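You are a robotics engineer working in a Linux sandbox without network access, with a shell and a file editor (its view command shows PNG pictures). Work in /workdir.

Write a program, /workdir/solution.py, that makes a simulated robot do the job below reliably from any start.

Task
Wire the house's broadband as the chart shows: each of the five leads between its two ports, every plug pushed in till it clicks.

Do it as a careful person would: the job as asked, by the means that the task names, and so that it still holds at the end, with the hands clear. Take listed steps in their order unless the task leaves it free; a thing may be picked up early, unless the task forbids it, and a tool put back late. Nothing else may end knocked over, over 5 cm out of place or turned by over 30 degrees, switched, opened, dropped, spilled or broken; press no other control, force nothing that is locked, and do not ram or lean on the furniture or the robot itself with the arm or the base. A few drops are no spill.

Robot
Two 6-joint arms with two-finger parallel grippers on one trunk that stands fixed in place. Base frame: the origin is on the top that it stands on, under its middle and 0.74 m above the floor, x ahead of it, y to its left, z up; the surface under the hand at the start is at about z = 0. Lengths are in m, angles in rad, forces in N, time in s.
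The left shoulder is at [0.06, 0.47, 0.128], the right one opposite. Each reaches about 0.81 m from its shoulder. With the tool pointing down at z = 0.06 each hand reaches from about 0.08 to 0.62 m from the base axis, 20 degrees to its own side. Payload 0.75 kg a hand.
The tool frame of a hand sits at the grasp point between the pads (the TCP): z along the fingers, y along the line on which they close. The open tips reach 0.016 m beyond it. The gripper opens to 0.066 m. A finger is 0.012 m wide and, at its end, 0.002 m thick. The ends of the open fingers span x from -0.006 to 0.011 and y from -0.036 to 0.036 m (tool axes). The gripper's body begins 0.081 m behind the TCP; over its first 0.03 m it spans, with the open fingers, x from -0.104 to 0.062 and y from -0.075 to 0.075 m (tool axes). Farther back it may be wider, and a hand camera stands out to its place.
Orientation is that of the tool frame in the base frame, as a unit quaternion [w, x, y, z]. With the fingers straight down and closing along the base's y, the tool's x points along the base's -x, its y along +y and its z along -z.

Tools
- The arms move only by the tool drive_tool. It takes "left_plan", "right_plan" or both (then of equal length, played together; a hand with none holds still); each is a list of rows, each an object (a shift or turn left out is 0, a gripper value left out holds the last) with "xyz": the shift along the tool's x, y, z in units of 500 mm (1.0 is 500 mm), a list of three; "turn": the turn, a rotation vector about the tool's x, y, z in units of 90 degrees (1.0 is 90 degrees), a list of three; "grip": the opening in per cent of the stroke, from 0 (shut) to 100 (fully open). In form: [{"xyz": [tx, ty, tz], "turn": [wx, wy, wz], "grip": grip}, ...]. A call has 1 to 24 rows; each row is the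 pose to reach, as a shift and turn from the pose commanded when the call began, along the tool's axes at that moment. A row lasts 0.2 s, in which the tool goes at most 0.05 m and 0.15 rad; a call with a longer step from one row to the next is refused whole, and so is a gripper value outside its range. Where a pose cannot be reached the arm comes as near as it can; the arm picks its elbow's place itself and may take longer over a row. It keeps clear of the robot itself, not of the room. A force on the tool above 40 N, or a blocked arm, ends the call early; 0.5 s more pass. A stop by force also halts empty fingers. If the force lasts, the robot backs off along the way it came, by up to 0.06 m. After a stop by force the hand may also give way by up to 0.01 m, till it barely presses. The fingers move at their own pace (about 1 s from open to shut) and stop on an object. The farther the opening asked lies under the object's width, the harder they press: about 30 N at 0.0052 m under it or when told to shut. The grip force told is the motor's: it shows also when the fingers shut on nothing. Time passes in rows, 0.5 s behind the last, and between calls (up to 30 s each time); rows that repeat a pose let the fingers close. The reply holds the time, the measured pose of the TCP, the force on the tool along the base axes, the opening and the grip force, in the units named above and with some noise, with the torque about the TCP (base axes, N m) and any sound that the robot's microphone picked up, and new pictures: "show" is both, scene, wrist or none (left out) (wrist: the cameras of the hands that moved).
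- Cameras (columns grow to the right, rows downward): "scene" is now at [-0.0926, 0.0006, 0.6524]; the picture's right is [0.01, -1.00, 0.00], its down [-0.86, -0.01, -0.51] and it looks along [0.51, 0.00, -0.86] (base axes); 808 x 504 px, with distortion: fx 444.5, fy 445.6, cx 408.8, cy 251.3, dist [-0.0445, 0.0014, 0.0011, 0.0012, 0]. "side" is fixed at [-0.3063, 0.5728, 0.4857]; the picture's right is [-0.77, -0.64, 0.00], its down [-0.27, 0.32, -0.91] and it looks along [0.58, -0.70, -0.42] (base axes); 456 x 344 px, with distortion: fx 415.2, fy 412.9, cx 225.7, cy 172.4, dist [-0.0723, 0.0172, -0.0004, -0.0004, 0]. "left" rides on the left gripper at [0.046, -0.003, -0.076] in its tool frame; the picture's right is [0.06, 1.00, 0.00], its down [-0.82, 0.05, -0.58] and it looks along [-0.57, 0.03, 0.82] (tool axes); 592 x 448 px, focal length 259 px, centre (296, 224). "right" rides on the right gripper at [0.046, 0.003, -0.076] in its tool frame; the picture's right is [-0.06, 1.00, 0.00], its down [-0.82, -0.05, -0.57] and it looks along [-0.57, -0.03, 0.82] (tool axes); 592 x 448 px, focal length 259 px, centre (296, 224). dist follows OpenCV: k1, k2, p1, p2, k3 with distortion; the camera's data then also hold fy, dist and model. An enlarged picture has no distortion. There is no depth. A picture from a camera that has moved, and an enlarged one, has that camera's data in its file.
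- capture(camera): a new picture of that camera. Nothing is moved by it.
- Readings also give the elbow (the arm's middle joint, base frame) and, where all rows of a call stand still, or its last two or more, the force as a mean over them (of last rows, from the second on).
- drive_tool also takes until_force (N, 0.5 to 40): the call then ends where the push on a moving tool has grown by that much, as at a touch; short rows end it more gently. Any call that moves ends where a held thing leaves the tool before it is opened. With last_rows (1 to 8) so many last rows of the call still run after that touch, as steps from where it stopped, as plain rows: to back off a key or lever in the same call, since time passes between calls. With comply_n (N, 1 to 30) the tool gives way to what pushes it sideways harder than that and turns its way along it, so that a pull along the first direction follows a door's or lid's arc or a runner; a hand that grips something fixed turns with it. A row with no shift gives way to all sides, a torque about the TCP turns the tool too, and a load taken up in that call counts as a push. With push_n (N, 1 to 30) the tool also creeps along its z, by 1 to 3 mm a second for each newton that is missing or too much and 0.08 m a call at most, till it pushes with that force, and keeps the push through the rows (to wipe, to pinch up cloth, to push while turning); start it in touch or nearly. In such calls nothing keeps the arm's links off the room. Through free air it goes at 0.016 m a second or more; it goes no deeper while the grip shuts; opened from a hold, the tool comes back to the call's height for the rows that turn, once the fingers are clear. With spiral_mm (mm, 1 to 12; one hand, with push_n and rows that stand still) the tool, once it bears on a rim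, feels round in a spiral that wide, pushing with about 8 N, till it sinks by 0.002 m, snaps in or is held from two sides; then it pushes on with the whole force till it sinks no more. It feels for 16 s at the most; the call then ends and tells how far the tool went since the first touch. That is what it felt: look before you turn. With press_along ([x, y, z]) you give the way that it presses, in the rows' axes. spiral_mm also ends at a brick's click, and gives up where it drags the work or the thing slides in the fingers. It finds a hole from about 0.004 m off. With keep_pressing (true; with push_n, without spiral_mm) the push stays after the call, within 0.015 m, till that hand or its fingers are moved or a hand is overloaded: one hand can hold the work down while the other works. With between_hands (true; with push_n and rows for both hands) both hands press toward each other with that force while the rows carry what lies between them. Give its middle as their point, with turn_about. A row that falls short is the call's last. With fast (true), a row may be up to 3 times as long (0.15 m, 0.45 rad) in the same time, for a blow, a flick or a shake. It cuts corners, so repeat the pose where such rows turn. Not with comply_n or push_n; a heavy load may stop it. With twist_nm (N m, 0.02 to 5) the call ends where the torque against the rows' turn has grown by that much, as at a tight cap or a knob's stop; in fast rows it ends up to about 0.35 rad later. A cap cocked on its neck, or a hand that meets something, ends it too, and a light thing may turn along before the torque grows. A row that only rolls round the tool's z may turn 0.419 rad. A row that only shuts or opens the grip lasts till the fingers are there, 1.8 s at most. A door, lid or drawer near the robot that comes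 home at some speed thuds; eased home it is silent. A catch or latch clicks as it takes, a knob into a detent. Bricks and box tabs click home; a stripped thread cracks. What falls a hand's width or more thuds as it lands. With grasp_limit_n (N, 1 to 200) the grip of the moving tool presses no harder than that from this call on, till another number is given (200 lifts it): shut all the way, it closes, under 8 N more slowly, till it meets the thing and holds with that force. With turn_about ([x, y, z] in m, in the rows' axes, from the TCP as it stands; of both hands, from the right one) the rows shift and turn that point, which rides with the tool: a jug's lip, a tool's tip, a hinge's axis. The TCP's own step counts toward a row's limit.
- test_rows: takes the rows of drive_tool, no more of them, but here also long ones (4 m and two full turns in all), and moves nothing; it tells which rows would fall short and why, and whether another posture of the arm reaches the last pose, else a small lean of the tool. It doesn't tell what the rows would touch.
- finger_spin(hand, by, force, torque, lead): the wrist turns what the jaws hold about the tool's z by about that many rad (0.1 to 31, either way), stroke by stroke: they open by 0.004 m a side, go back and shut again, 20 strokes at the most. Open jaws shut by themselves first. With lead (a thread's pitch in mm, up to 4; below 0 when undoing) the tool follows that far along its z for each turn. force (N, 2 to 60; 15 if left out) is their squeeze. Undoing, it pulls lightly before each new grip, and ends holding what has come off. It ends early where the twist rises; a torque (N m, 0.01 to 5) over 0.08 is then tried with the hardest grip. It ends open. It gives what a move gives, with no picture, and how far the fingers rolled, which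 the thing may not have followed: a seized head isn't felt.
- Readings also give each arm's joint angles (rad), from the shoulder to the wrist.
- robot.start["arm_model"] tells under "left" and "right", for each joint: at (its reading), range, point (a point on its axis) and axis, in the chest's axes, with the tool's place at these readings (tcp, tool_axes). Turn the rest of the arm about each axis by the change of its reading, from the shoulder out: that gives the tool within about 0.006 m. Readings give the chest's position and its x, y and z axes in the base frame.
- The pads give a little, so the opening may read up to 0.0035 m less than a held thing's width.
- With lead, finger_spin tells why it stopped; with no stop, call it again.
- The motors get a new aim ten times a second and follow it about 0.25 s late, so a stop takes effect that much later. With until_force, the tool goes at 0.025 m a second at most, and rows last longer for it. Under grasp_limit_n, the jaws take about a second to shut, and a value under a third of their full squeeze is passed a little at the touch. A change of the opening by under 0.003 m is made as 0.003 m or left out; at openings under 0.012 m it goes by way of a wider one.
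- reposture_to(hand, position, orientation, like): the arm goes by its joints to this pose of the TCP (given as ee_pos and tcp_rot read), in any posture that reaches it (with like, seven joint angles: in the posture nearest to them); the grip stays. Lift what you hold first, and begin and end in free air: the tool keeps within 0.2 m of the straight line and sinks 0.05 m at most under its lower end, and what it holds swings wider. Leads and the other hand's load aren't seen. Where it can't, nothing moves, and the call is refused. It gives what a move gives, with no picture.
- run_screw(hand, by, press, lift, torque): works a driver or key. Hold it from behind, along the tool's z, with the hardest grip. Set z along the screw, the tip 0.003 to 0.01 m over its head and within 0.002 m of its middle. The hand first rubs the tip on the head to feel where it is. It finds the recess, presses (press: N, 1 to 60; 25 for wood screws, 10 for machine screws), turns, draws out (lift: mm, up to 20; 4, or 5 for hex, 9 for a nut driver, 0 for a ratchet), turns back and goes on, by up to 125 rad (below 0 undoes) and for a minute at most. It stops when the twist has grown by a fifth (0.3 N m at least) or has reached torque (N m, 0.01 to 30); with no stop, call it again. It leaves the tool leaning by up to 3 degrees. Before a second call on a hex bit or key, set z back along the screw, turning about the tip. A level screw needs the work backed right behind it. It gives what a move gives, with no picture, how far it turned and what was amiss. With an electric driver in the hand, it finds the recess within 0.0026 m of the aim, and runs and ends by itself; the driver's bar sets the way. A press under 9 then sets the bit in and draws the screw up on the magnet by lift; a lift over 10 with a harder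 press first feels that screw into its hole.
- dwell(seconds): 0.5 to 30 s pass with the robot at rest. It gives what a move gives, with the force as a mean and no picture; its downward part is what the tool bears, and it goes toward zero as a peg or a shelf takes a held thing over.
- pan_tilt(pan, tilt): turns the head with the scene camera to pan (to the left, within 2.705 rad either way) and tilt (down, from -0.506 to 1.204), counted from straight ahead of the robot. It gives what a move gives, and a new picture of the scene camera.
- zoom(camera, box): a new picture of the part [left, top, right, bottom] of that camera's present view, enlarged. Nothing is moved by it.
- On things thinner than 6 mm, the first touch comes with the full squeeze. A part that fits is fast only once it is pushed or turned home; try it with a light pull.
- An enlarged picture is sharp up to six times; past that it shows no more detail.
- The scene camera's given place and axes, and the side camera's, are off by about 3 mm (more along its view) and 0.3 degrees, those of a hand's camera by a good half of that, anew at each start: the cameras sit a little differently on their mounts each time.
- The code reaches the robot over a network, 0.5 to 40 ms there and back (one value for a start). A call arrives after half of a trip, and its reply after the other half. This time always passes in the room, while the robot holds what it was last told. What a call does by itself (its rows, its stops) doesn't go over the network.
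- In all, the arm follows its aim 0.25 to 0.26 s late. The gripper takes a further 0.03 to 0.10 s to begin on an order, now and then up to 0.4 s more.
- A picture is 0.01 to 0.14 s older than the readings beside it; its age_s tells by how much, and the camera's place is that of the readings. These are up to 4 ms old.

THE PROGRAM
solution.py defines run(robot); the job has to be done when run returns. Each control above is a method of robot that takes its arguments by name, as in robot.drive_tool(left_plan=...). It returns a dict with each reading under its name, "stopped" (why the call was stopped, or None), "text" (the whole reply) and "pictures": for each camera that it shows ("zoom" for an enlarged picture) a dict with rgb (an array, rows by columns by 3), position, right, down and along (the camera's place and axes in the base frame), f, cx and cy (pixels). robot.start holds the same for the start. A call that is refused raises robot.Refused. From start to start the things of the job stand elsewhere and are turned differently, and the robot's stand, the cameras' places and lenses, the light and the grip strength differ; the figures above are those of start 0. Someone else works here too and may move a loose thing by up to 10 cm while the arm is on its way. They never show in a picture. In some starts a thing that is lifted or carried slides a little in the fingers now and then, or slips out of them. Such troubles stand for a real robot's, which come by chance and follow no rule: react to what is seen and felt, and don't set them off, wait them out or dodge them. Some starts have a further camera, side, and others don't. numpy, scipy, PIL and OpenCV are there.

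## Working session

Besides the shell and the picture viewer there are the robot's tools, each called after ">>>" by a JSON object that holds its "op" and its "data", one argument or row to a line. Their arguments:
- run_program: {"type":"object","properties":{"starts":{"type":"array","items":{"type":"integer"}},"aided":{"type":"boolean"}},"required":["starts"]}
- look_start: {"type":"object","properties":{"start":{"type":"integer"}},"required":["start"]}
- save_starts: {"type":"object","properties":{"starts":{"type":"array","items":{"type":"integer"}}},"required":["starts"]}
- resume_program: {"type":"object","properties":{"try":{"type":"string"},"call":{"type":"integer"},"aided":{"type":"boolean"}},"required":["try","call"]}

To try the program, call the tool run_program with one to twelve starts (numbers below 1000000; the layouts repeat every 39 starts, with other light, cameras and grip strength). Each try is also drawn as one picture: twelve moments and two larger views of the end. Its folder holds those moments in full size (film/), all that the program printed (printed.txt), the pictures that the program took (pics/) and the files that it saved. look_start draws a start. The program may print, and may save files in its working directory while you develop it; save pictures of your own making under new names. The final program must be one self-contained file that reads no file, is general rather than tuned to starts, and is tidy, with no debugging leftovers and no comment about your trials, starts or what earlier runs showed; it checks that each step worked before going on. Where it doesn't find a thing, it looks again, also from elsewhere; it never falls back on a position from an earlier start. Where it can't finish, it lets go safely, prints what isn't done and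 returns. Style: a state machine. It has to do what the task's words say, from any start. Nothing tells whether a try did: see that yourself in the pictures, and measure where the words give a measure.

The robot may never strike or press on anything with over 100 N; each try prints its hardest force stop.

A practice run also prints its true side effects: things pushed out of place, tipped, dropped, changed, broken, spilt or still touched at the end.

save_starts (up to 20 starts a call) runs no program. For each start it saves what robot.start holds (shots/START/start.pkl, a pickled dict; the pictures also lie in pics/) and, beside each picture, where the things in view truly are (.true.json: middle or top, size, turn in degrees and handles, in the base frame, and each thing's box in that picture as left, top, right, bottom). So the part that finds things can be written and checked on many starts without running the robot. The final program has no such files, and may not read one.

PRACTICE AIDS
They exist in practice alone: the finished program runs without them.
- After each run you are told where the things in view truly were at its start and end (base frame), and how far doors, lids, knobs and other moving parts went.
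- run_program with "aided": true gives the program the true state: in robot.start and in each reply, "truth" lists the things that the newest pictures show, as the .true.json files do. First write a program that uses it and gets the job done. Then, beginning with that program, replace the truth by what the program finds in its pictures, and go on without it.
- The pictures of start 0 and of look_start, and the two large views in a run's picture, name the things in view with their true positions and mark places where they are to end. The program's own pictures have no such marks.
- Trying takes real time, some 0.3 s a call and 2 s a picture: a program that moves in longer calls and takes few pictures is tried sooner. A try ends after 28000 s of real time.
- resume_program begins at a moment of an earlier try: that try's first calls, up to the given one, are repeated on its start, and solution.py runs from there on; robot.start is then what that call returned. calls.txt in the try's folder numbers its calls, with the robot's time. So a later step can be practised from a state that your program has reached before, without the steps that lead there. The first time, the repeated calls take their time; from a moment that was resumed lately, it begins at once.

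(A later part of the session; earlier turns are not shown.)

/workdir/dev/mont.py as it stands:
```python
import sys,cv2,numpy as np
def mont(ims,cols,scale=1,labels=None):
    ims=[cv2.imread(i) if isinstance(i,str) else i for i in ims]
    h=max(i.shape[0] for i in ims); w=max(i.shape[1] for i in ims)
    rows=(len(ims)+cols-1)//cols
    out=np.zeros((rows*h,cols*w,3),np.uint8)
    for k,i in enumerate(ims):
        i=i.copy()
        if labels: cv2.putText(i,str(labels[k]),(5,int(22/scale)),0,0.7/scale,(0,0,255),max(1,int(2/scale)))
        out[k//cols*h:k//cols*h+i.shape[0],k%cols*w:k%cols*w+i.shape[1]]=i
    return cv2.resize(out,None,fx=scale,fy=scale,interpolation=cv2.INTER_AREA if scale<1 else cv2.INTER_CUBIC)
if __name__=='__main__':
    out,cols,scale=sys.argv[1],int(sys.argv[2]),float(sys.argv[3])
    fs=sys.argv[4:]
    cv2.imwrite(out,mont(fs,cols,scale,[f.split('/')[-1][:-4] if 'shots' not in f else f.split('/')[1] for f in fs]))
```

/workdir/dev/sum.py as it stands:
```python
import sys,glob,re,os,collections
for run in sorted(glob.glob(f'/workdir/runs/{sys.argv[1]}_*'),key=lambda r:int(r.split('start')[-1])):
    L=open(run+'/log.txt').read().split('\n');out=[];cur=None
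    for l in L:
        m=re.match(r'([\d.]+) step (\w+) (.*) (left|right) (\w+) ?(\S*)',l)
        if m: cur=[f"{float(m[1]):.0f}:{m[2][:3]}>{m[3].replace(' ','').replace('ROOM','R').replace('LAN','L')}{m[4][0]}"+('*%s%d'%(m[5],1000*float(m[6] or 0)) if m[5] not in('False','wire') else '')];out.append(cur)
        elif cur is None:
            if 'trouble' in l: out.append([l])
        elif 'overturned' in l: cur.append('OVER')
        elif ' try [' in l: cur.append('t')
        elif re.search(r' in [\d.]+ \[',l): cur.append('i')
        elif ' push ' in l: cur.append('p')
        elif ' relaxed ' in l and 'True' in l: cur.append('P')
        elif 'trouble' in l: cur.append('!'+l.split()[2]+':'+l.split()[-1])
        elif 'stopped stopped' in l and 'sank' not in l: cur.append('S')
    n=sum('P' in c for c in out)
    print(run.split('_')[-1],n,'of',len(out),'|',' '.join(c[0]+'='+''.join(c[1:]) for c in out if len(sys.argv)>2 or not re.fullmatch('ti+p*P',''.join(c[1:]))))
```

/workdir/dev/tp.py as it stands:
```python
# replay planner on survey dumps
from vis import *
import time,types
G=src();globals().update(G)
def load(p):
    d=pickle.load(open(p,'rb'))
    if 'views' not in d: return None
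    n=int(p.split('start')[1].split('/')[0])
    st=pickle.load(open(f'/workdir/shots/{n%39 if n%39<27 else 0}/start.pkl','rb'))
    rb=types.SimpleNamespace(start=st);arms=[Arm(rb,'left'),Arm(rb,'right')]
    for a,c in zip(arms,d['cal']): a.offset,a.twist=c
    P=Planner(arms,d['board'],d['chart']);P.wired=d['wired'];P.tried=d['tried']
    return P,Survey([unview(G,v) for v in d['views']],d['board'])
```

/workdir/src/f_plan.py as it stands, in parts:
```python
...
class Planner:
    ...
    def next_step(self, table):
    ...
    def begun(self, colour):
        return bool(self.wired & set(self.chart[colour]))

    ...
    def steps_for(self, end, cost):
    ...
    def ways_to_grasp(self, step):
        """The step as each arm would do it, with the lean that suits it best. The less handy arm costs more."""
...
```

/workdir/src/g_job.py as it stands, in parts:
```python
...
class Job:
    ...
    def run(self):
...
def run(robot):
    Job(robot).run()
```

>>> {"op": "run_program", "data": {
  "starts": [27,28,66,67,106,145]
}}

```text
start 27: the program ran to its end; ended at 685 s after 405 calls; force stops 0; side effects: none; picture: runs/069_start27/film.png
truly, at the start (base frame, m): grey lead middle [0.263, 0.307, 0.003]; grey plug middle [0.39, 0.331, 0.006], turned -95.0 degrees; grey plug middle [0.383, 0.259, 0.006], turned -95.0 degrees; blue lead middle [0.228, -0.13, 0.004]; blue plug middle [0.359, -0.155, 0.006], turned 87.0 degrees; blue plug middle [0.314, -0.184, 0.008], turned 43.0 degrees; green lead middle [0.195, 0.059, 0.003]; green plug middle [0.286, 0.155, 0.006], turned -58.0 degrees; green plug middle [0.316, 0.091, 0.007], turned -60.0 degrees; yellow lead middle [0.159, -0.203, 0.003]; yellow plug middle [0.288, -0.21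, 0.006], turned -109.0 degrees; yellow plug middle [0.264, -0.278, 0.006], turned -109.0 degrees; red lead middle [0.253, 0.033, 0.004]; red plug middle [0.381, 0.047, 0.006], turned -100.0 degrees; red plug middle [0.369, -0.024, 0.006], turned -100.0 degrees; wiring chart middle [0.644, -0.009, 0.173], turned -90.0 degrees
truly, at the end (base frame, m): grey lead middle [0.304, 0.183, 0.028]; grey plug middle [0.424, 0.235, 0.054], turned -90.0 degrees; grey plug middle [0.424, 0.134, 0.054], turned -90.0 degrees; blue lead middle [0.306, -0.037, 0.026]; blue plug middle [0.424, 0.02, 0.054], turned -90.0 degrees; blue plug middle [0.424, -0.112, 0.054], turned -91.0 degrees; green lead middle [0.316, -0.035, 0.029]; green plug middle [0.424, 0.088, 0.054], turned -88.0 degrees; green plug middle [0.425, -0.154, 0.054], turned -90.0 degrees; yellow lead middle [0.308, -0.104, 0.029]; yellow plug middle [0.424, -0.014, 0.054], turned -90.0 degrees; yellow plug middle [0.425, -0.196, 0.054], turned -90.0 degrees; red lead middle [0.327, -0.092, 0.029]; red plug middle [0.424, 0.054, 0.054], turned -89.0 degrees; red plug middle [0.424, -0.238, 0.054], turned -91.0 degrees

start 28: the program ran to its end; ended at 796 s after 447 calls; force stops 0; side effects: none; picture: runs/069_start28/film.png
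truly, at the start (base frame, m): grey lead middle [0.257, 0.298, 0.003]; grey plug middle [0.385, 0.285, 0.006], turned -112.0 degrees; grey plug middle [0.358, 0.218, 0.006], turned -112.0 degrees; blue lead middle [0.215, 0.028, 0.004]; blue plug middle [0.338, -0.011, 0.007], turned -124.0 degrees; blue plug middle [0.297, -0.072, 0.006], turned -123.0 degrees; green lead middle [0.229, 0.075, 0.005]; green plug middle [0.331, 0.148, 0.006], turned -75.0 degrees; green plug middle [0.361, 0.081, 0.006], turned -70.0 degrees; yellow lead middle [0.308, -0.198, 0.003]; yellow plug middle [0.423, -0.139, 0.006], turned -79.0 degrees; yellow plug middle [0.437, -0.209, 0.006], turned -79.0 degrees; red lead middle [0.313, 0.053, 0.003]; red plug middle [0.428, 0.114, 0.006], turned -78.0 degrees; red plug middle [0.443, 0.044, 0.006], turned -78.0 degrees; wiring chart middle [0.69, 0.072, 0.173], turned -88.0 degrees
truly, at the end (base frame, m): grey lead middle [0.354, 0.183, 0.028]; grey plug middle [0.474, 0.235, 0.054], turned -90.0 degrees; grey plug middle [0.474, 0.134, 0.054], turned -90.0 degrees; blue lead middle [0.373, -0.059, 0.037]; blue plug middle [0.474, 0.02, 0.054], turned -88.0 degrees; blue plug middle [0.473, -0.111, 0.054], turned -92.0 degrees; green lead middle [0.368, -0.028, 0.029]; green plug middle [0.474, 0.088, 0.054], turned -89.0 degrees; green plug middle [0.474, -0.153, 0.054], turned -91.0 degrees; yellow lead middle [0.359, -0.103, 0.026]; yellow plug middle [0.474, -0.014, 0.054], turned -90.0 degrees; yellow plug middle [0.474, -0.196, 0.054], turned -91.0 degrees; red lead middle [0.375, -0.099, 0.044]; red plug middle [0.474, 0.054, 0.054], turned -89.0 degrees; red plug middle [0.475, -0.238, 0.054], turned -90.0 degrees
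lift: the plug does not show in the fingers as it should

start 66: the program ran to its end; ended at 744 s after 432 calls; force stops 0; side effects: none; picture: runs/069_start66/film.png
truly, at the start (base frame, m): grey lead middle [0.263, 0.307, 0.003]; grey plug middle [0.39, 0.331, 0.006], turned -95.0 degrees; grey plug middle [0.384, 0.259, 0.006], turned -95.0 degrees; blue lead middle [0.228, -0.13, 0.004]; blue plug middle [0.358, -0.155, 0.006], turned 87.0 degrees; blue plug middle [0.314, -0.184, 0.008], turned 43.0 degrees; green lead middle [0.195, 0.059, 0.003]; green plug middle [0.286, 0.155, 0.006], turned -58.0 degrees; green plug middle [0.316, 0.091, 0.007], turned -60.0 degrees; yellow lead middle [0.159, -0.203, 0.003]; yellow plug middle [0.288, -0.21, 0.006], turned -109.0 degrees; yellow plug middle [0.264, -0.278, 0.006], turned -109.0 degrees; red lead middle [0.253, 0.033, 0.004]; red plug middle [0.381, 0.046, 0.006], turned -100.0 degrees; red plug middle [0.369, -0.024, 0.006], turned -100.0 degrees; wiring chart middle [0.644, -0.01, 0.173], turned -90.0 degrees
truly, at the end (base frame, m): grey lead middle [0.303, 0.182, 0.028]; grey plug middle [0.423, 0.235, 0.054], turned -91.0 degrees; grey plug middle [0.424, 0.134, 0.054], turned -90.0 degrees; blue lead middle [0.305, -0.048, 0.026]; blue plug middle [0.423, 0.02, 0.054], turned -89.0 degrees; blue plug middle [0.424, -0.112, 0.054], turned -90.0 degrees; green lead middle [0.314, -0.034, 0.034]; green plug middle [0.424, 0.088, 0.054], turned -90.0 degrees; green plug middle [0.424, -0.154, 0.054], turned -90.0 degrees; yellow lead middle [0.308, -0.105, 0.03]; yellow plug middle [0.424, -0.014, 0.054], turned -90.0 degrees; yellow plug middle [0.424, -0.196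, 0.054], turned -90.0 degrees; red lead middle [0.324, -0.092, 0.033]; red plug middle [0.424, 0.054, 0.054], turned -90.0 degrees; red plug middle [0.424, -0.238, 0.054], turned -92.0 degrees
grasp: the fingers did not close on the lead alone

start 67: the program ran to its end; ended at 1959 s after 1020 calls; force stops 1, the hardest at 40 N; side effects: none; picture: runs/069_start67/film.png
truly, at the start (base frame, m): grey lead middle [0.257, 0.298, 0.003]; grey plug middle [0.385, 0.285, 0.006], turned -112.0 degrees; grey plug middle [0.358, 0.218, 0.006], turned -112.0 degrees; blue lead middle [0.215, 0.027, 0.004]; blue plug middle [0.338, -0.011, 0.007], turned -124.0 degrees; blue plug middle [0.297, -0.072, 0.006], turned -123.0 degrees; green lead middle [0.229, 0.075, 0.005]; green plug middle [0.331, 0.148, 0.006], turned -75.0 degrees; green plug middle [0.361, 0.081, 0.006], turned -70.0 degrees; yellow lead middle [0.308, -0.198, 0.003]; yellow plug middle [0.423, -0.139, 0.006], turned -79.0 degrees; yellow plug middle [0.437, -0.209, 0.006], turned -79.0 degrees; red lead middle [0.313, 0.053, 0.003]; red plug middle [0.428, 0.114, 0.006], turned -78.0 degrees; red plug middle [0.443, 0.044, 0.006], turned -78.0 degrees; wiring chart middle [0.69, 0.072, 0.173], turned -88.0 degrees
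truly, at the end (base frame, m): grey lead middle [0.354, 0.183, 0.028]; grey plug middle [0.474, 0.235, 0.054], turned -91.0 degrees; grey plug middle [0.474, 0.134, 0.054], turned -90.0 degrees; blue lead middle [0.379, -0.073, 0.038]; blue plug middle [0.473, 0.02, 0.054], turned -91.0 degrees; blue plug middle [0.474, -0.112, 0.054], turned -90.0 degrees; green lead middle [0.365, -0.03, 0.037]; green plug middle [0.474, 0.087, 0.054], turned -88.0 degrees; green plug middle [0.474, -0.153, 0.054], turned -92.0 degrees; yellow lead middle [0.359, -0.114, 0.027]; yellow plug middle [0.474, -0.014, 0.054], turned -89.0 degrees; yellow plug middle [0.473, -0.196, 0.054], turned -92.0 degrees; red lead middle [0.404, -0.01, 0.064]; red plug middle [0.474, 0.053, 0.055], turned -88.0 degrees; red plug middle [0.41, -0.038, 0.01], turned 89.0 degrees
descend: the fingers did not get down beside the lead
descend: the fingers did not get down beside the lead
descend: the fingers did not get down beside the lead
descend: the red lead is not where it was seen
descend: the fingers did not get down beside the lead
grasp: the fingers did not close on the lead alone
grasp: the fingers did not close on the lead alone
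descend: the fingers did not get down beside the lead
descend: the fingers did not get down beside the lead
descend: the fingers did not get down beside the lead
descend: the red lead is not where it was seen
hover: the hand cannot get at the red lead
grasp: the fingers did not close on the lead alone
lay_down: the right arm stopped in row 3 (right hand): the held thing left the tool; the commanded pose is now the measured one
put_back: the lead has slipped out of the fingers
grasp: the fingers did not close on the lead alone
hover: the hand cannot get at the red lead
grasp: the fingers did not close on the lead alone
grasp: the fingers did not close on the lead alone
lay_down: the left arm stopped in row 10 (left hand): the arm was blocked; the commanded pose is now the measured one
put_back: the left arm stopped in row 12 (left hand): the force on the tool passed its limit at 40 N (the readings are from after the stop); the commanded pose is now the measured one
survey: no loose end of a lead was found within reach
Not done: the red lead is not in ROOM 4.

start 106: the program ran to its end; ended at 845 s after 486 calls; force stops 0; side effects: none; picture: runs/069_start106/film.png
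truly, at the start (base frame, m): grey lead middle [0.257, 0.298, 0.003]; grey plug middle [0.385, 0.285, 0.006], turned -112.0 degrees; grey plug middle [0.358, 0.218, 0.006], turned -112.0 degrees; blue lead middle [0.215, 0.028, 0.004]; blue plug middle [0.338, -0.011, 0.007], turned -124.0 degrees; blue plug middle [0.297, -0.072, 0.006], turned -123.0 degrees; green lead middle [0.229, 0.075, 0.005]; green plug middle [0.331, 0.148, 0.006], turned -75.0 degrees; green plug middle [0.361, 0.081, 0.006], turned -70.0 degrees; yellow lead middle [0.308, -0.198, 0.003]; yellow plug middle [0.423, -0.139, 0.006], turned -79.0 degrees; yellow plug middle [0.437, -0.209, 0.006], turned -79.0 degrees; red lead middle [0.313, 0.053, 0.003]; red plug middle [0.428, 0.114, 0.006], turned -78.0 degrees; red plug middle [0.443, 0.044, 0.006], turned -78.0 degrees; wiring chart middle [0.69, 0.072, 0.173], turned -88.0 degrees
truly, at the end (base frame, m): grey lead middle [0.354, 0.183, 0.028]; grey plug middle [0.474, 0.236, 0.054], turned -91.0 degrees; grey plug middle [0.474, 0.134, 0.054], turned -90.0 degrees; blue lead middle [0.374, -0.069, 0.034]; blue plug middle [0.474, 0.02, 0.054], turned -89.0 degrees; blue plug middle [0.474, -0.112, 0.054], turned -90.0 degrees; green lead middle [0.369, -0.033, 0.035]; green plug middle [0.474, 0.088, 0.054], turned -89.0 degrees; green plug middle [0.473, -0.153, 0.054], turned -92.0 degrees; yellow lead middle [0.359, -0.111, 0.027]; yellow plug middle [0.474, -0.014, 0.054], turned -89.0 degrees; yellow plug middle [0.474, -0.196, 0.054], turned -91.0 degrees; red lead middle [0.383, -0.074, 0.041]; red plug middle [0.474, 0.054, 0.054], turned -89.0 degrees; red plug middle [0.473, -0.237, 0.054], turned -92.0 degrees
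grasp: the fingers have closed on another lead
lift: the plug does not show in the fingers as it should

start 145: the program ran to its end; ended at 2414 s after 1264 calls; force stops 10, the hardest at 48 N; side effects: none; picture: runs/069_start145/film.png
truly, at the start (base frame, m): grey lead middle [0.257, 0.298, 0.003]; grey plug middle [0.385, 0.285, 0.006], turned -112.0 degrees; grey plug middle [0.358, 0.218, 0.006], turned -112.0 degrees; blue lead middle [0.215, 0.028, 0.004]; blue plug middle [0.338, -0.011, 0.007], turned -124.0 degrees; blue plug middle [0.297, -0.072, 0.006], turned -123.0 degrees; green lead middle [0.229, 0.075, 0.005]; green plug middle [0.331, 0.148, 0.006], turned -75.0 degrees; green plug middle [0.361, 0.081, 0.006], turned -70.0 degrees; yellow lead middle [0.308, -0.198, 0.003]; yellow plug middle [0.423, -0.139, 0.006], turned -79.0 degrees; yellow plug middle [0.437, -0.209, 0.006], turned -79.0 degrees; red lead middle [0.313, 0.053, 0.003]; red plug middle [0.428, 0.114, 0.006], turned -78.0 degrees; red plug middle [0.443, 0.044, 0.006], turned -78.0 degrees; wiring chart middle [0.69, 0.072, 0.173], turned -88.0 degrees
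truly, at the end (base frame, m): grey lead middle [0.358, 0.205, 0.029]; grey plug middle [0.473, 0.236, 0.054], turned -91.0 degrees; grey plug middle [0.474, 0.134, 0.054], turned -89.0 degrees; blue lead middle [0.374, -0.047, 0.029]; blue plug middle [0.474, 0.02, 0.054], turned -89.0 degrees; blue plug middle [0.474, -0.111, 0.054], turned -91.0 degrees; green lead middle [0.371, -0.022, 0.038]; green plug middle [0.473, 0.087, 0.054], turned -87.0 degrees; green plug middle [0.474, -0.153, 0.054], turned -92.0 degrees; yellow lead middle [0.359, -0.11, 0.027]; yellow plug middle [0.474, -0.013, 0.054], turned -91.0 degrees; yellow plug middle [0.474, -0.196, 0.054], turned -91.0 degrees; red lead middle [0.368, 0.014, 0.03]; red plug middle [0.472, 0.055, 0.054], turned -93.0 degrees; red plug middle [0.371, -0.097, 0.02], turned 50.0 degrees
e fingers did not close on the lead alone
grasp: the fingers did not close on the lead alone
draw_out: the left arm stopped in row 17 (left hand): the force on the tool passed its limit at 40 N (the readings are from after the stop); the commanded pose is now the measured one
lay_down: the left arm stopped in row 17 (left hand): the arm was blocked; the commanded pose is now the measured one
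put_back: the left arm stopped in row 13 (left hand): the arm was blocked; the commanded pose is now the measured one
grasp: the fingers did not close on the lead alone
descend: the red lead is not where it was seen
grasp: the fingers did not close on the lead alone
descend: the red lead is not where it was seen
draw_out: the left arm stopped in row 18 (left hand): the force on the tool passed its limit at 40 N (the readings are from after the stop); the commanded pose is now the measured one
lay_down: the left arm stopped in row 8 (left hand): the force on the tool passed its limit at 43 N (the readings are from after the stop); the commanded pose is now the measured one
put_back: the left arm stopped in row 7 (left hand): the force on the tool passed its limit at 48 N (the readings are from after the stop); the commanded pose is now the measured one
grasp: the fingers did not close on the lead alone
hover: the hand cannot get at the red lead
descend: the red lead is not where it was seen
descend: the red lead is not where it was seen
let_go: the left arm fell short of its aim
draw_out: the left arm stopped in row 20 (left hand): the arm was blocked; the commanded pose is now the measured one
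hover: the red lead is not where it was seen
grasp: the fingers did not close on the lead alone
hover: the hand cannot get at the red lead
hover: the red lead is not where it was seen
hover: the hand cannot get at the red lead
draw_out: the left arm stopped in row 16 (left hand): the force on the tool passed its limit at 43 N (the readings are from after the stop); the commanded pose is now the measured one
draw_out: the left arm stopped in row 15 (left hand): the force on the tool passed its limit at 43 N (the readings are from after the stop); the commanded pose is now the measured one
grasp: the fingers did not close on the lead alone
descend: the left arm stopped in row 4 (left hand): the force on the tool passed its limit at 40 N (the readings are from after the stop); the commanded pose is now the measured one
survey: too many tries
Not done: the red lead is not in ROOM 4.
```

```bash
cd /workdir/dev && python3 sum.py 069 all | cut -c1-700; python3 top.py 069_start67 0,1,2,3,4,5,6,7,8,9,10,11 0.08 0.56 -0.3 0.3
```

```text
start27 10 of 14 | 27:blu>R1r*turnhook235= 80:gre>R2r*layhook0= 118:red>R4r=tiiippP 170:red>L2l=tiiipP 222:gre>R2r*draw55= 252:gre>R2r*lay30= 290:gre>R2r=tiiippP 341:gre>L1l=tiiiippP 392:gre>WANl=tiiippP 440:gre>LINEl=tiiippP 486:blu>L3l=tiiippP 538:blu>R1r=tiiippP 588:yel>L4r=tiiippP 636:yel>R3r=tiiippP
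start28 10 of 16 | 28:blu>L3l*layhook0= 68:blu>R1r=tiiipP 120:blu>L3l=tiiiipppppP 187:yel>L4r=tiiippP 238:yel>R3r=tiiiippP 288:gre>R2r=tiiippP 343:gre>L1l=tiiippP 395:red>L2l=tiiipppP 455:red>R4r*lay55= 496:red>R4r=!lift:should 540:red>R4r*draw125= 574:red>R4r*draw55= 607:red>R4r*draw95= 640:red>R4r=tiiippP 692:gre>WANl=tiiippP 741:gre>LINEl=tiiipppP
start66 10 of 16 | 27:blu>R1r*turnhook235=!grasp:alone 60:gre>R2r*layhook0= 97:blu>R1r*turnhook220= 144:blu>L3r=tiiipP 190:blu>R1r=tiiippP 239:red>R4r=tiiipP 285:red>L2r*draw145= 315:red>L2r=tiiipP 371:yel>L4r=tiiiipppP 426:yel>R3r=tiiiiipP 477:gre>L1l=tiiiippP 527:gre>R2l*draw135= 559:gre>R2l*lay0= 597:gre>R2r=tiiipP 644:gre>WANl=tiiipppP 696:gre>LINEl=tiiiippP
start67 9 of 45 | 28:blu>L3l*layhook0= 66:blu>R1r=tiiipppP 121:blu>L3l=tiiiipP 167:yel>L4r=tiiippP 218:yel>R3r=tiiippP 268:gre>R2r=tiiippP 320:gre>L1l=tiiipppP 378:red>L2l=tiiippP 431:red>R4r*lay55= 474:red>R4r=OVER!descend:lead 519:red>R4r*lay45= 557:red>R4r*lay45= 596:red>R4r*lay45= 634:red>R4r=OVER!descend:lead 678:red>R4l*draw225= 714:red>R4l*draw105= 744:red>R4l*lay30= 794:red>R4l*lay0=!descend:lead 836:red>R4l*lay30=!descend:seen 871:red>R4l*lay0=!descend:lead 911:red>R4l*lay30=!grasp:alone 952:red>R4l*lay0= 999:red>R4l*lay30=!grasp:alone 1039:red>R4r*lay45= 1076:red>R4l*lay0=!descend:lead 1115:red>R4l*lay55= 1156:red>R4r=OVER!descend:lead 1194:red>R4l*lay75= 1238:red>R4r*draw145= 1272
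start106 10 of 18 | 28:blu>L3l*layhook0= 66:blu>R1r=tiiippP 115:blu>L3l=tiiiippppP 175:yel>L4r=tiiipppP 230:yel>R3r=tiiippP 278:gre>R2r=tiiiippP 330:gre>L1l=tiiippP 381:red>L2l=tiiipppP 438:red>R4r*lay85= 479:red>R4r*draw175= 510:red>R4r*draw45= 542:red>R4r*lay65=!grasp:lead 573:red>R4l*draw215= 610:red>R4r*draw85= 642:red>R4r=!lift:should 691:red>R4r=tiippP 744:gre>WANl=tiiippP 793:gre>LINEl=tiiipppP
start145 9 of 60 | 28:blu>L3l*layhook0= 66:blu>R1r=tiiiippP 118:blu>L3l=tiiippP 170:yel>L4r=tiiiiipppP 231:yel>R3r=tiiippP 281:gre>R2r=tiiipppP 338:gre>L1l=tiiiiiipppP 404:red>L2l=tiiippP 460:red>R4r*lay55= 508:red>R4r=OVER!descend:lead 547:red>R4r*draw75=!grasp:alone 580:red>R4r*draw95= 617:red>R4r=OVER!grasp:alone 662:red>R4r*draw125= 695:red>R4r*draw105= 727:red>R4r*draw115=!grasp:alone 758:red>R4r*draw85=!grasp:alone 788:red>R4r*draw105= 826:red>R4r=OVER 874:red>R4l*draw205=!grasp:alone 906:red>R4l*draw215=!grasp:alone 939:red>R4r*draw135=!grasp:alone 970:red>R4r=OVER 1015:red>R4r=OVER 1057:red>R4r*draw145=!grasp:alone 1088:red>R4r=OVER 1132:red>R4r=OVER 1179:red>R4l*draw205=S!draw_out:s
50 surveys
```

View /workdir/dev/v/m.png

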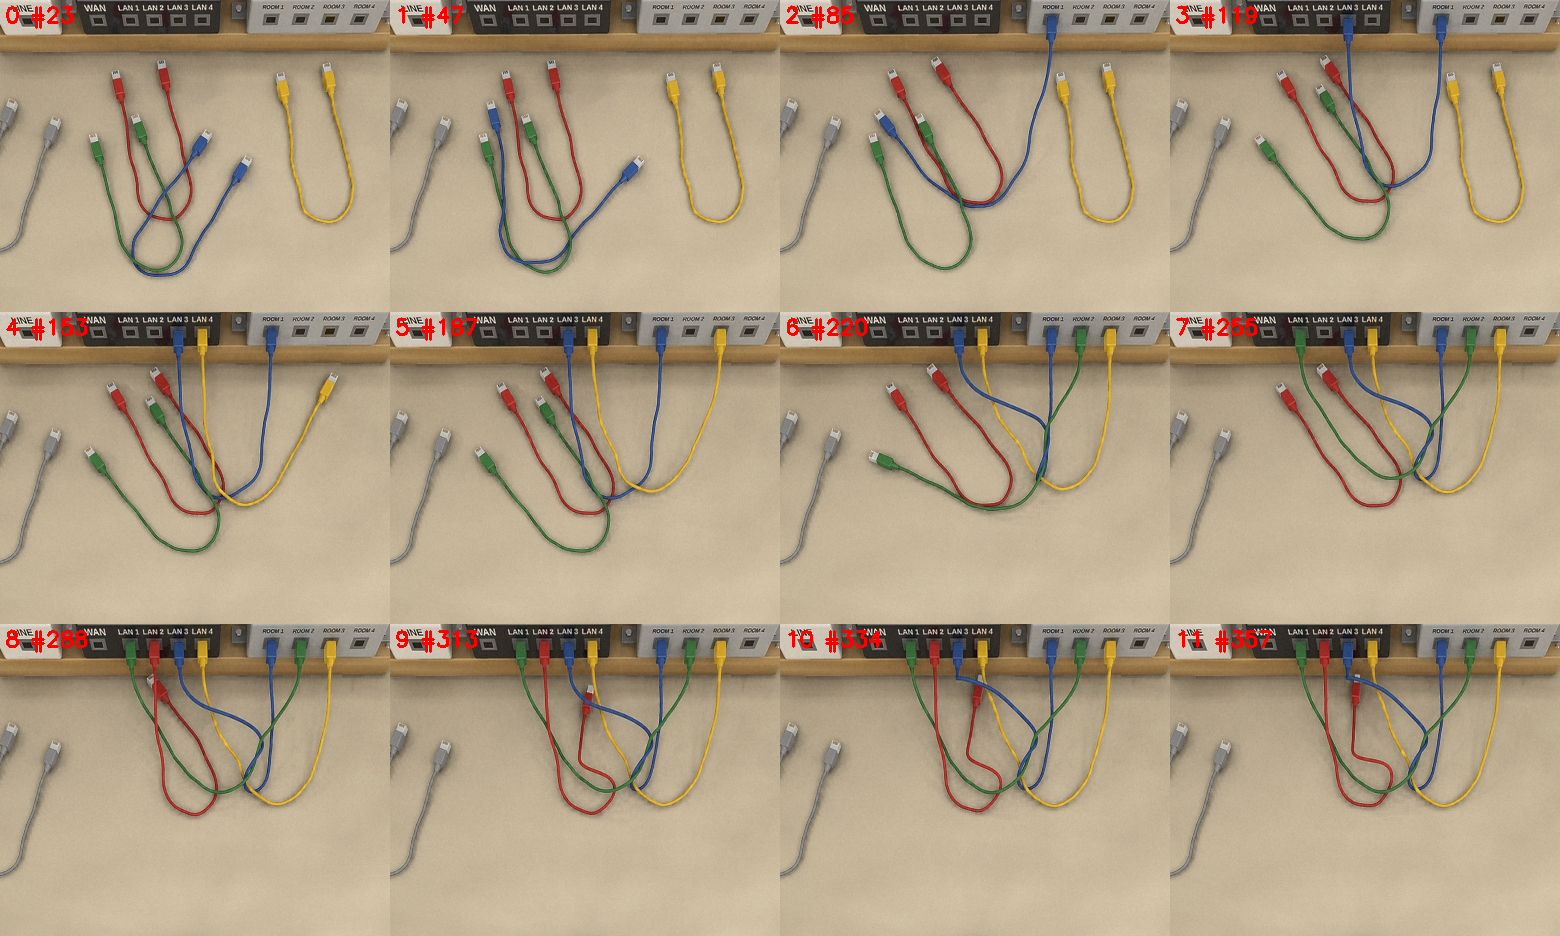

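```bash
cd /workdir/dev && for s in 145 28 106; do python3 top.py 069_start$s 7,8,9,10,11,12,13,14,15,16 0.12 0.53 -0.28 0.2; cp v/m.png v/m$s.png; done; python3 -c "
import cv2,numpy as np
R=[]
for s in (145,28,106):
    a=cv2.imread(f'v/m{s}.png');h=a.shape[0]//3;w=a.shape[1]//4
    t=[a[i*h:(i+1)*h,j*w:(j+1)*w] for i in range(3) for j in range(4)][:7]
    R+=t if s==145 else t[2:]
from mont import mont
cv2.imwrite('v/m.png',mont(R[:16],4,1,['']*16))"
```

```text
61 surveys
17 surveys
19 surveys
```

View /workdir/dev/v/m.png

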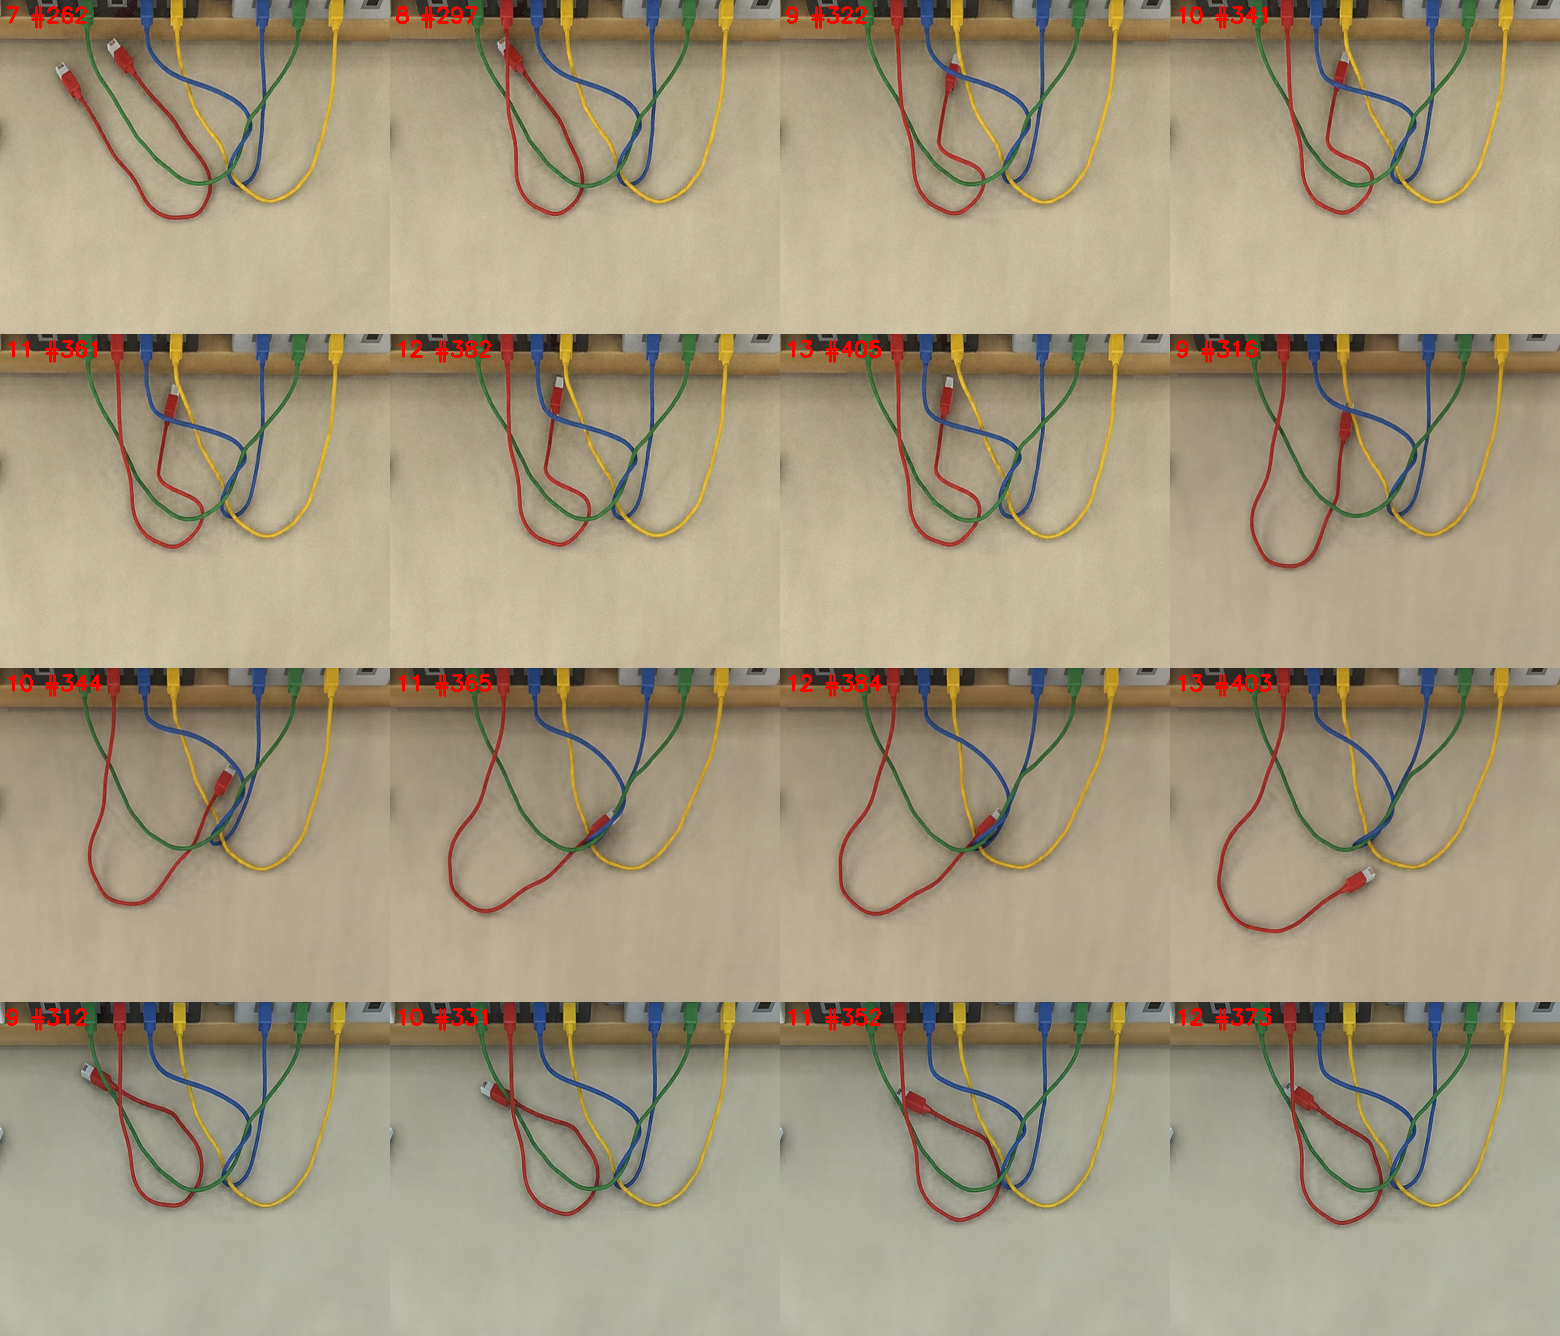

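```bash
cd /workdir/dev && nproc && ls ../runs | sed 's/_.*//' | uniq -c | tail -14 | tr '\n' ' '; cat > an13.py <<'E'
from tp import *
import re,multiprocessing as mp
G['trace']=lambda *a,**k:None
def one(run):
    try: L=open(run+'/log.txt').read().split('\n')
    except: return []
    ev=[];last=None
    for l in L:
        m=re.search(r' survey .* (s\d+)$',l)
        if m: last=m[1]
        m=re.match(r'([\d.]+) step (\w+) (.*) (left|right) (\w+) ?(\S*)',l)
        if m: ev.append([last,m[2],m[3],m[5],False])
        if ' relaxed ' in l and 'True' in l and ev: ev[-1][4]=True
    out=[];seen=set()
    for i,(s,c,port,err,ok) in enumerate(ev):
        if not ok or c in seen: continue
        seen.add(c)
        if c=='grey': continue
        try: pl,T=load(f'{run}/{s}.pkl')
        except Exception as e: continue
        if not pl.wired: continue
        pl.next_step(T)
        E=[e for e in pl.ends if e.colour==c];r=[]
        for e in sorted(E,key=lambda e:e.port!=port):
            ks=[k for o,p in e.under.items() if pl.begun(o) for k in p if k<54]
            w=[x for x in pl.steps_for(e,0) if x.errand=='wire'];w=[y for x in w for y in pl.ways_to_grasp(x)]
            r.append((min(ks,default=-1),max(ks,default=-1),round(min([y.cost for y in w],default=99),1)))
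        after=sum(x[1]==c for x in ev[i+1:]);before=sum(x[1]==c for x in ev[:i])
        if any(x[1]>=0 for x in r) or after>2: out.append(f'{run.split("/")[-1]} {s} {c} {port} A{tuple(map(float,r[0]))} B{tuple(map(float,r[-1]))} before {before} after {after}')
    return out
if __name__=='__main__':
    runs=sorted(glob.glob('/workdir/runs/06[1-9]_*'))
    with mp.Pool(4) as p:
        for o in p.imap(one,runs):
            for l in o: print(l,flush=True)
E
OMP_NUM_THREADS=1 timeout 570 python3 an13.py
```

```text
2
      8 056       1 057       1 058       1 059       1 060       1 061       1 062       1 063      12 064      12 065       6 066      12 067       2 068       6 069 061_start61 s012 yellow LAN 4 A(-1.0, -1.0, 4.5) B(-1.0, -1.0, 0.5) before 1 after 3
062_start61 s012 yellow ROOM 3 A(-1.0, -1.0, 10.5) B(-1.0, -1.0, 31.4) before 1 after 3
063_start61 s012 yellow LAN 4 A(-1.0, -1.0, 31.0) B(-1.0, -1.0, 10.5) before 1 after 5
064_start100 s081 red LAN 2 A(-1.0, -1.0, 5.0) B(4.0, 4.0, 99.0) before 1 after 1
064_start139 s052 red ROOM 4 A(16.0, 16.0, 9.0) B(-1.0, -1.0, 3.2) before 1 after 1
064_start22 s025 yellow ROOM 3 A(-1.0, -1.0, 4.5) B(9.0, 11.0, 11.6) before 1 after 7
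064_start22 s075 red LAN 2 A(-1.0, -1.0, 5.0) B(7.0, 7.0, 9.0) before 3 after 1
064_start41 s041 red LAN 2 A(34.0, 34.0, 4.5) B(-1.0, -1.0, 0.6) before 0 after 1
064_start43 s037 yellow LAN 4 A(14.0, 14.0, 6.5) B(8.0, 8.0, 5.1) before 0 after 2
064_start44 s037 blue LAN 3 A(22.0, 23.0, 4.5) B(15.0, 15.0, 1.0) before 0 after 1
064_start44 s072 green ROOM 2 A(-1.0, -1.0, 5.0) B(7.0, 8.0, 8.0) before 1 after 1
064_start45 s021 red LAN 2 A(-1.0, -1.0, 4.5) B(11.0, 13.0, 5.0) before 0 after 1
064_start48 s044 blue LAN 3 A(-1.0, -1.0, 5.5) B(3.0, 3.0, 15.1) before 2 after 2
064_start49 s021 red ROOM 4 A(31.0, 31.0, 4.5) B(-1.0, -1.0, 2.6) before 0 after 3
064_start50 s021 red ROOM 4 A(31.0, 31.0, 4.5) B(11.0, 11.0, 99.0) before 0 after 2
064_start50 s091 yellow ROOM 3 A(-1.0, -1.0, 5.5) B(-1.0, -1.0, 99.0) before 2 after 4
064_start51 s021 blue LAN 3 A(13.0, 14.0, 7.5) B(8.0, 9.0, 8.0) before 0 after 1
064_start79 s021 red ROOM 4 A(16.0, 17.0, 4.5) B(29.0, 29.0, 0.3) before 0 after 2
065_start39 s021 red ROOM 4 A(34.0, 34.0, 4.5) B(9.0, 10.0, 5.9) before 0 after 6
065_start52 s041 red ROOM 4 A(33.0, 34.0, 6.4) B(-1.0, -1.0, 0.0) before 0 after 5
065_start53 s021 red ROOM 4 A(28.0, 28.0, 4.5) B(-1.0, -1.0, 0.3) before 0 after 3
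065_start54 s021 red ROOM 4 A(26.0, 26.0, 4.5) B(6.0, 7.0, 6.3) before 0 after 3
065_start55 s025 blue LAN 3 A(19.0, 20.0, 4.5) B(11.0, 12.0, 5.0) before 0 after 1
065_start56 s021 blue LAN 3 A(16.0, 17.0, 4.5) B(7.0, 8.0, 8.0) before 0 after 1
065_start58 s021 blue LAN 3 A(16.0, 16.0, 4.5) B(6.0, 7.0, 8.0) before 0 after 1
065_start58 s072 green ROOM 2 A(-1.0, -1.0, 5.0) B(17.0, 17.0, 0.0) before 1 after 1
065_start60 s048 green ROOM 2 A(-1.0, -1.0, 6.0) B(21.0, 22.0, 0.0) before 3 after 1
065_start62 s021 blue LAN 3 A(23.0, 23.0, 4.5) B(19.0, 19.0, 0.0) before 0 after 1
065_start64 s025 blue LAN 3 A(-1.0, -1.0, 5.0) B(9.0, 10.0, 7.0) before 1 after 1
065_start65 s028 blue LAN 3 A(21.0, 22.0, 4.5) B(18.0, 18.0, 99.0) before 0 after 4
065_start65 s055 yellow LAN 4 A(15.0, 15.0, 6.0) B(-1.0, -1.0, 0.0) before 1 after 1
069_start106 s040 green ROOM 2 A(21.0, 22.0, 4.5) B(-1.0, -1.0, 0.0) before 0 after 1
069_start106 s056 red LAN 2 A(-1.0, -1.0, 4.5) B(38.0, 38.0, 99.0) before 0 after 8
069_start145 s040 green ROOM 2 A(21.0, 22.0, 4.5) B(-1.0, -1.0, 0.0) before 0 after 1
069_start145 s056 red LAN 2 A(-1.0, -1.0, 4.5) B(39.0, 39.0, 99.0) before 0 after 50
069_start27 s068 blue LAN 3 A(12.0, 13.0, 8.6) B(-1.0, -1.0, 0.5) before 1 after 1
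069_start28 s040 green ROOM 2 A(21.0, 22.0, 4.5) B(-1.0, -1.0, 0.0) before 0 after 1
069_start28 s056 red LAN 2 A(-1.0, -1.0, 4.5) B(39.0, 39.0, 99.0) before 0 after 6
069_start66 s031 red ROOM 4 A(28.0, 28.0, 4.5) B(-1.0, -1.0, 0.0) before 0 after 2
069_start66 s070 green LAN 1 A(-1.0, -1.0, 4.5) B(6.0, 20.0, 8.5) before 1 after 3
069_start67 s040 green ROOM 2 A(22.0, 23.0, 4.5) B(-1.0, -1.0, 0.0) before 0 after 1
069_start67 s056 red LAN 2 A(-1.0, -1.0, 4.5) B(39.0, 39.0, 99.0) before 0 after 35
```

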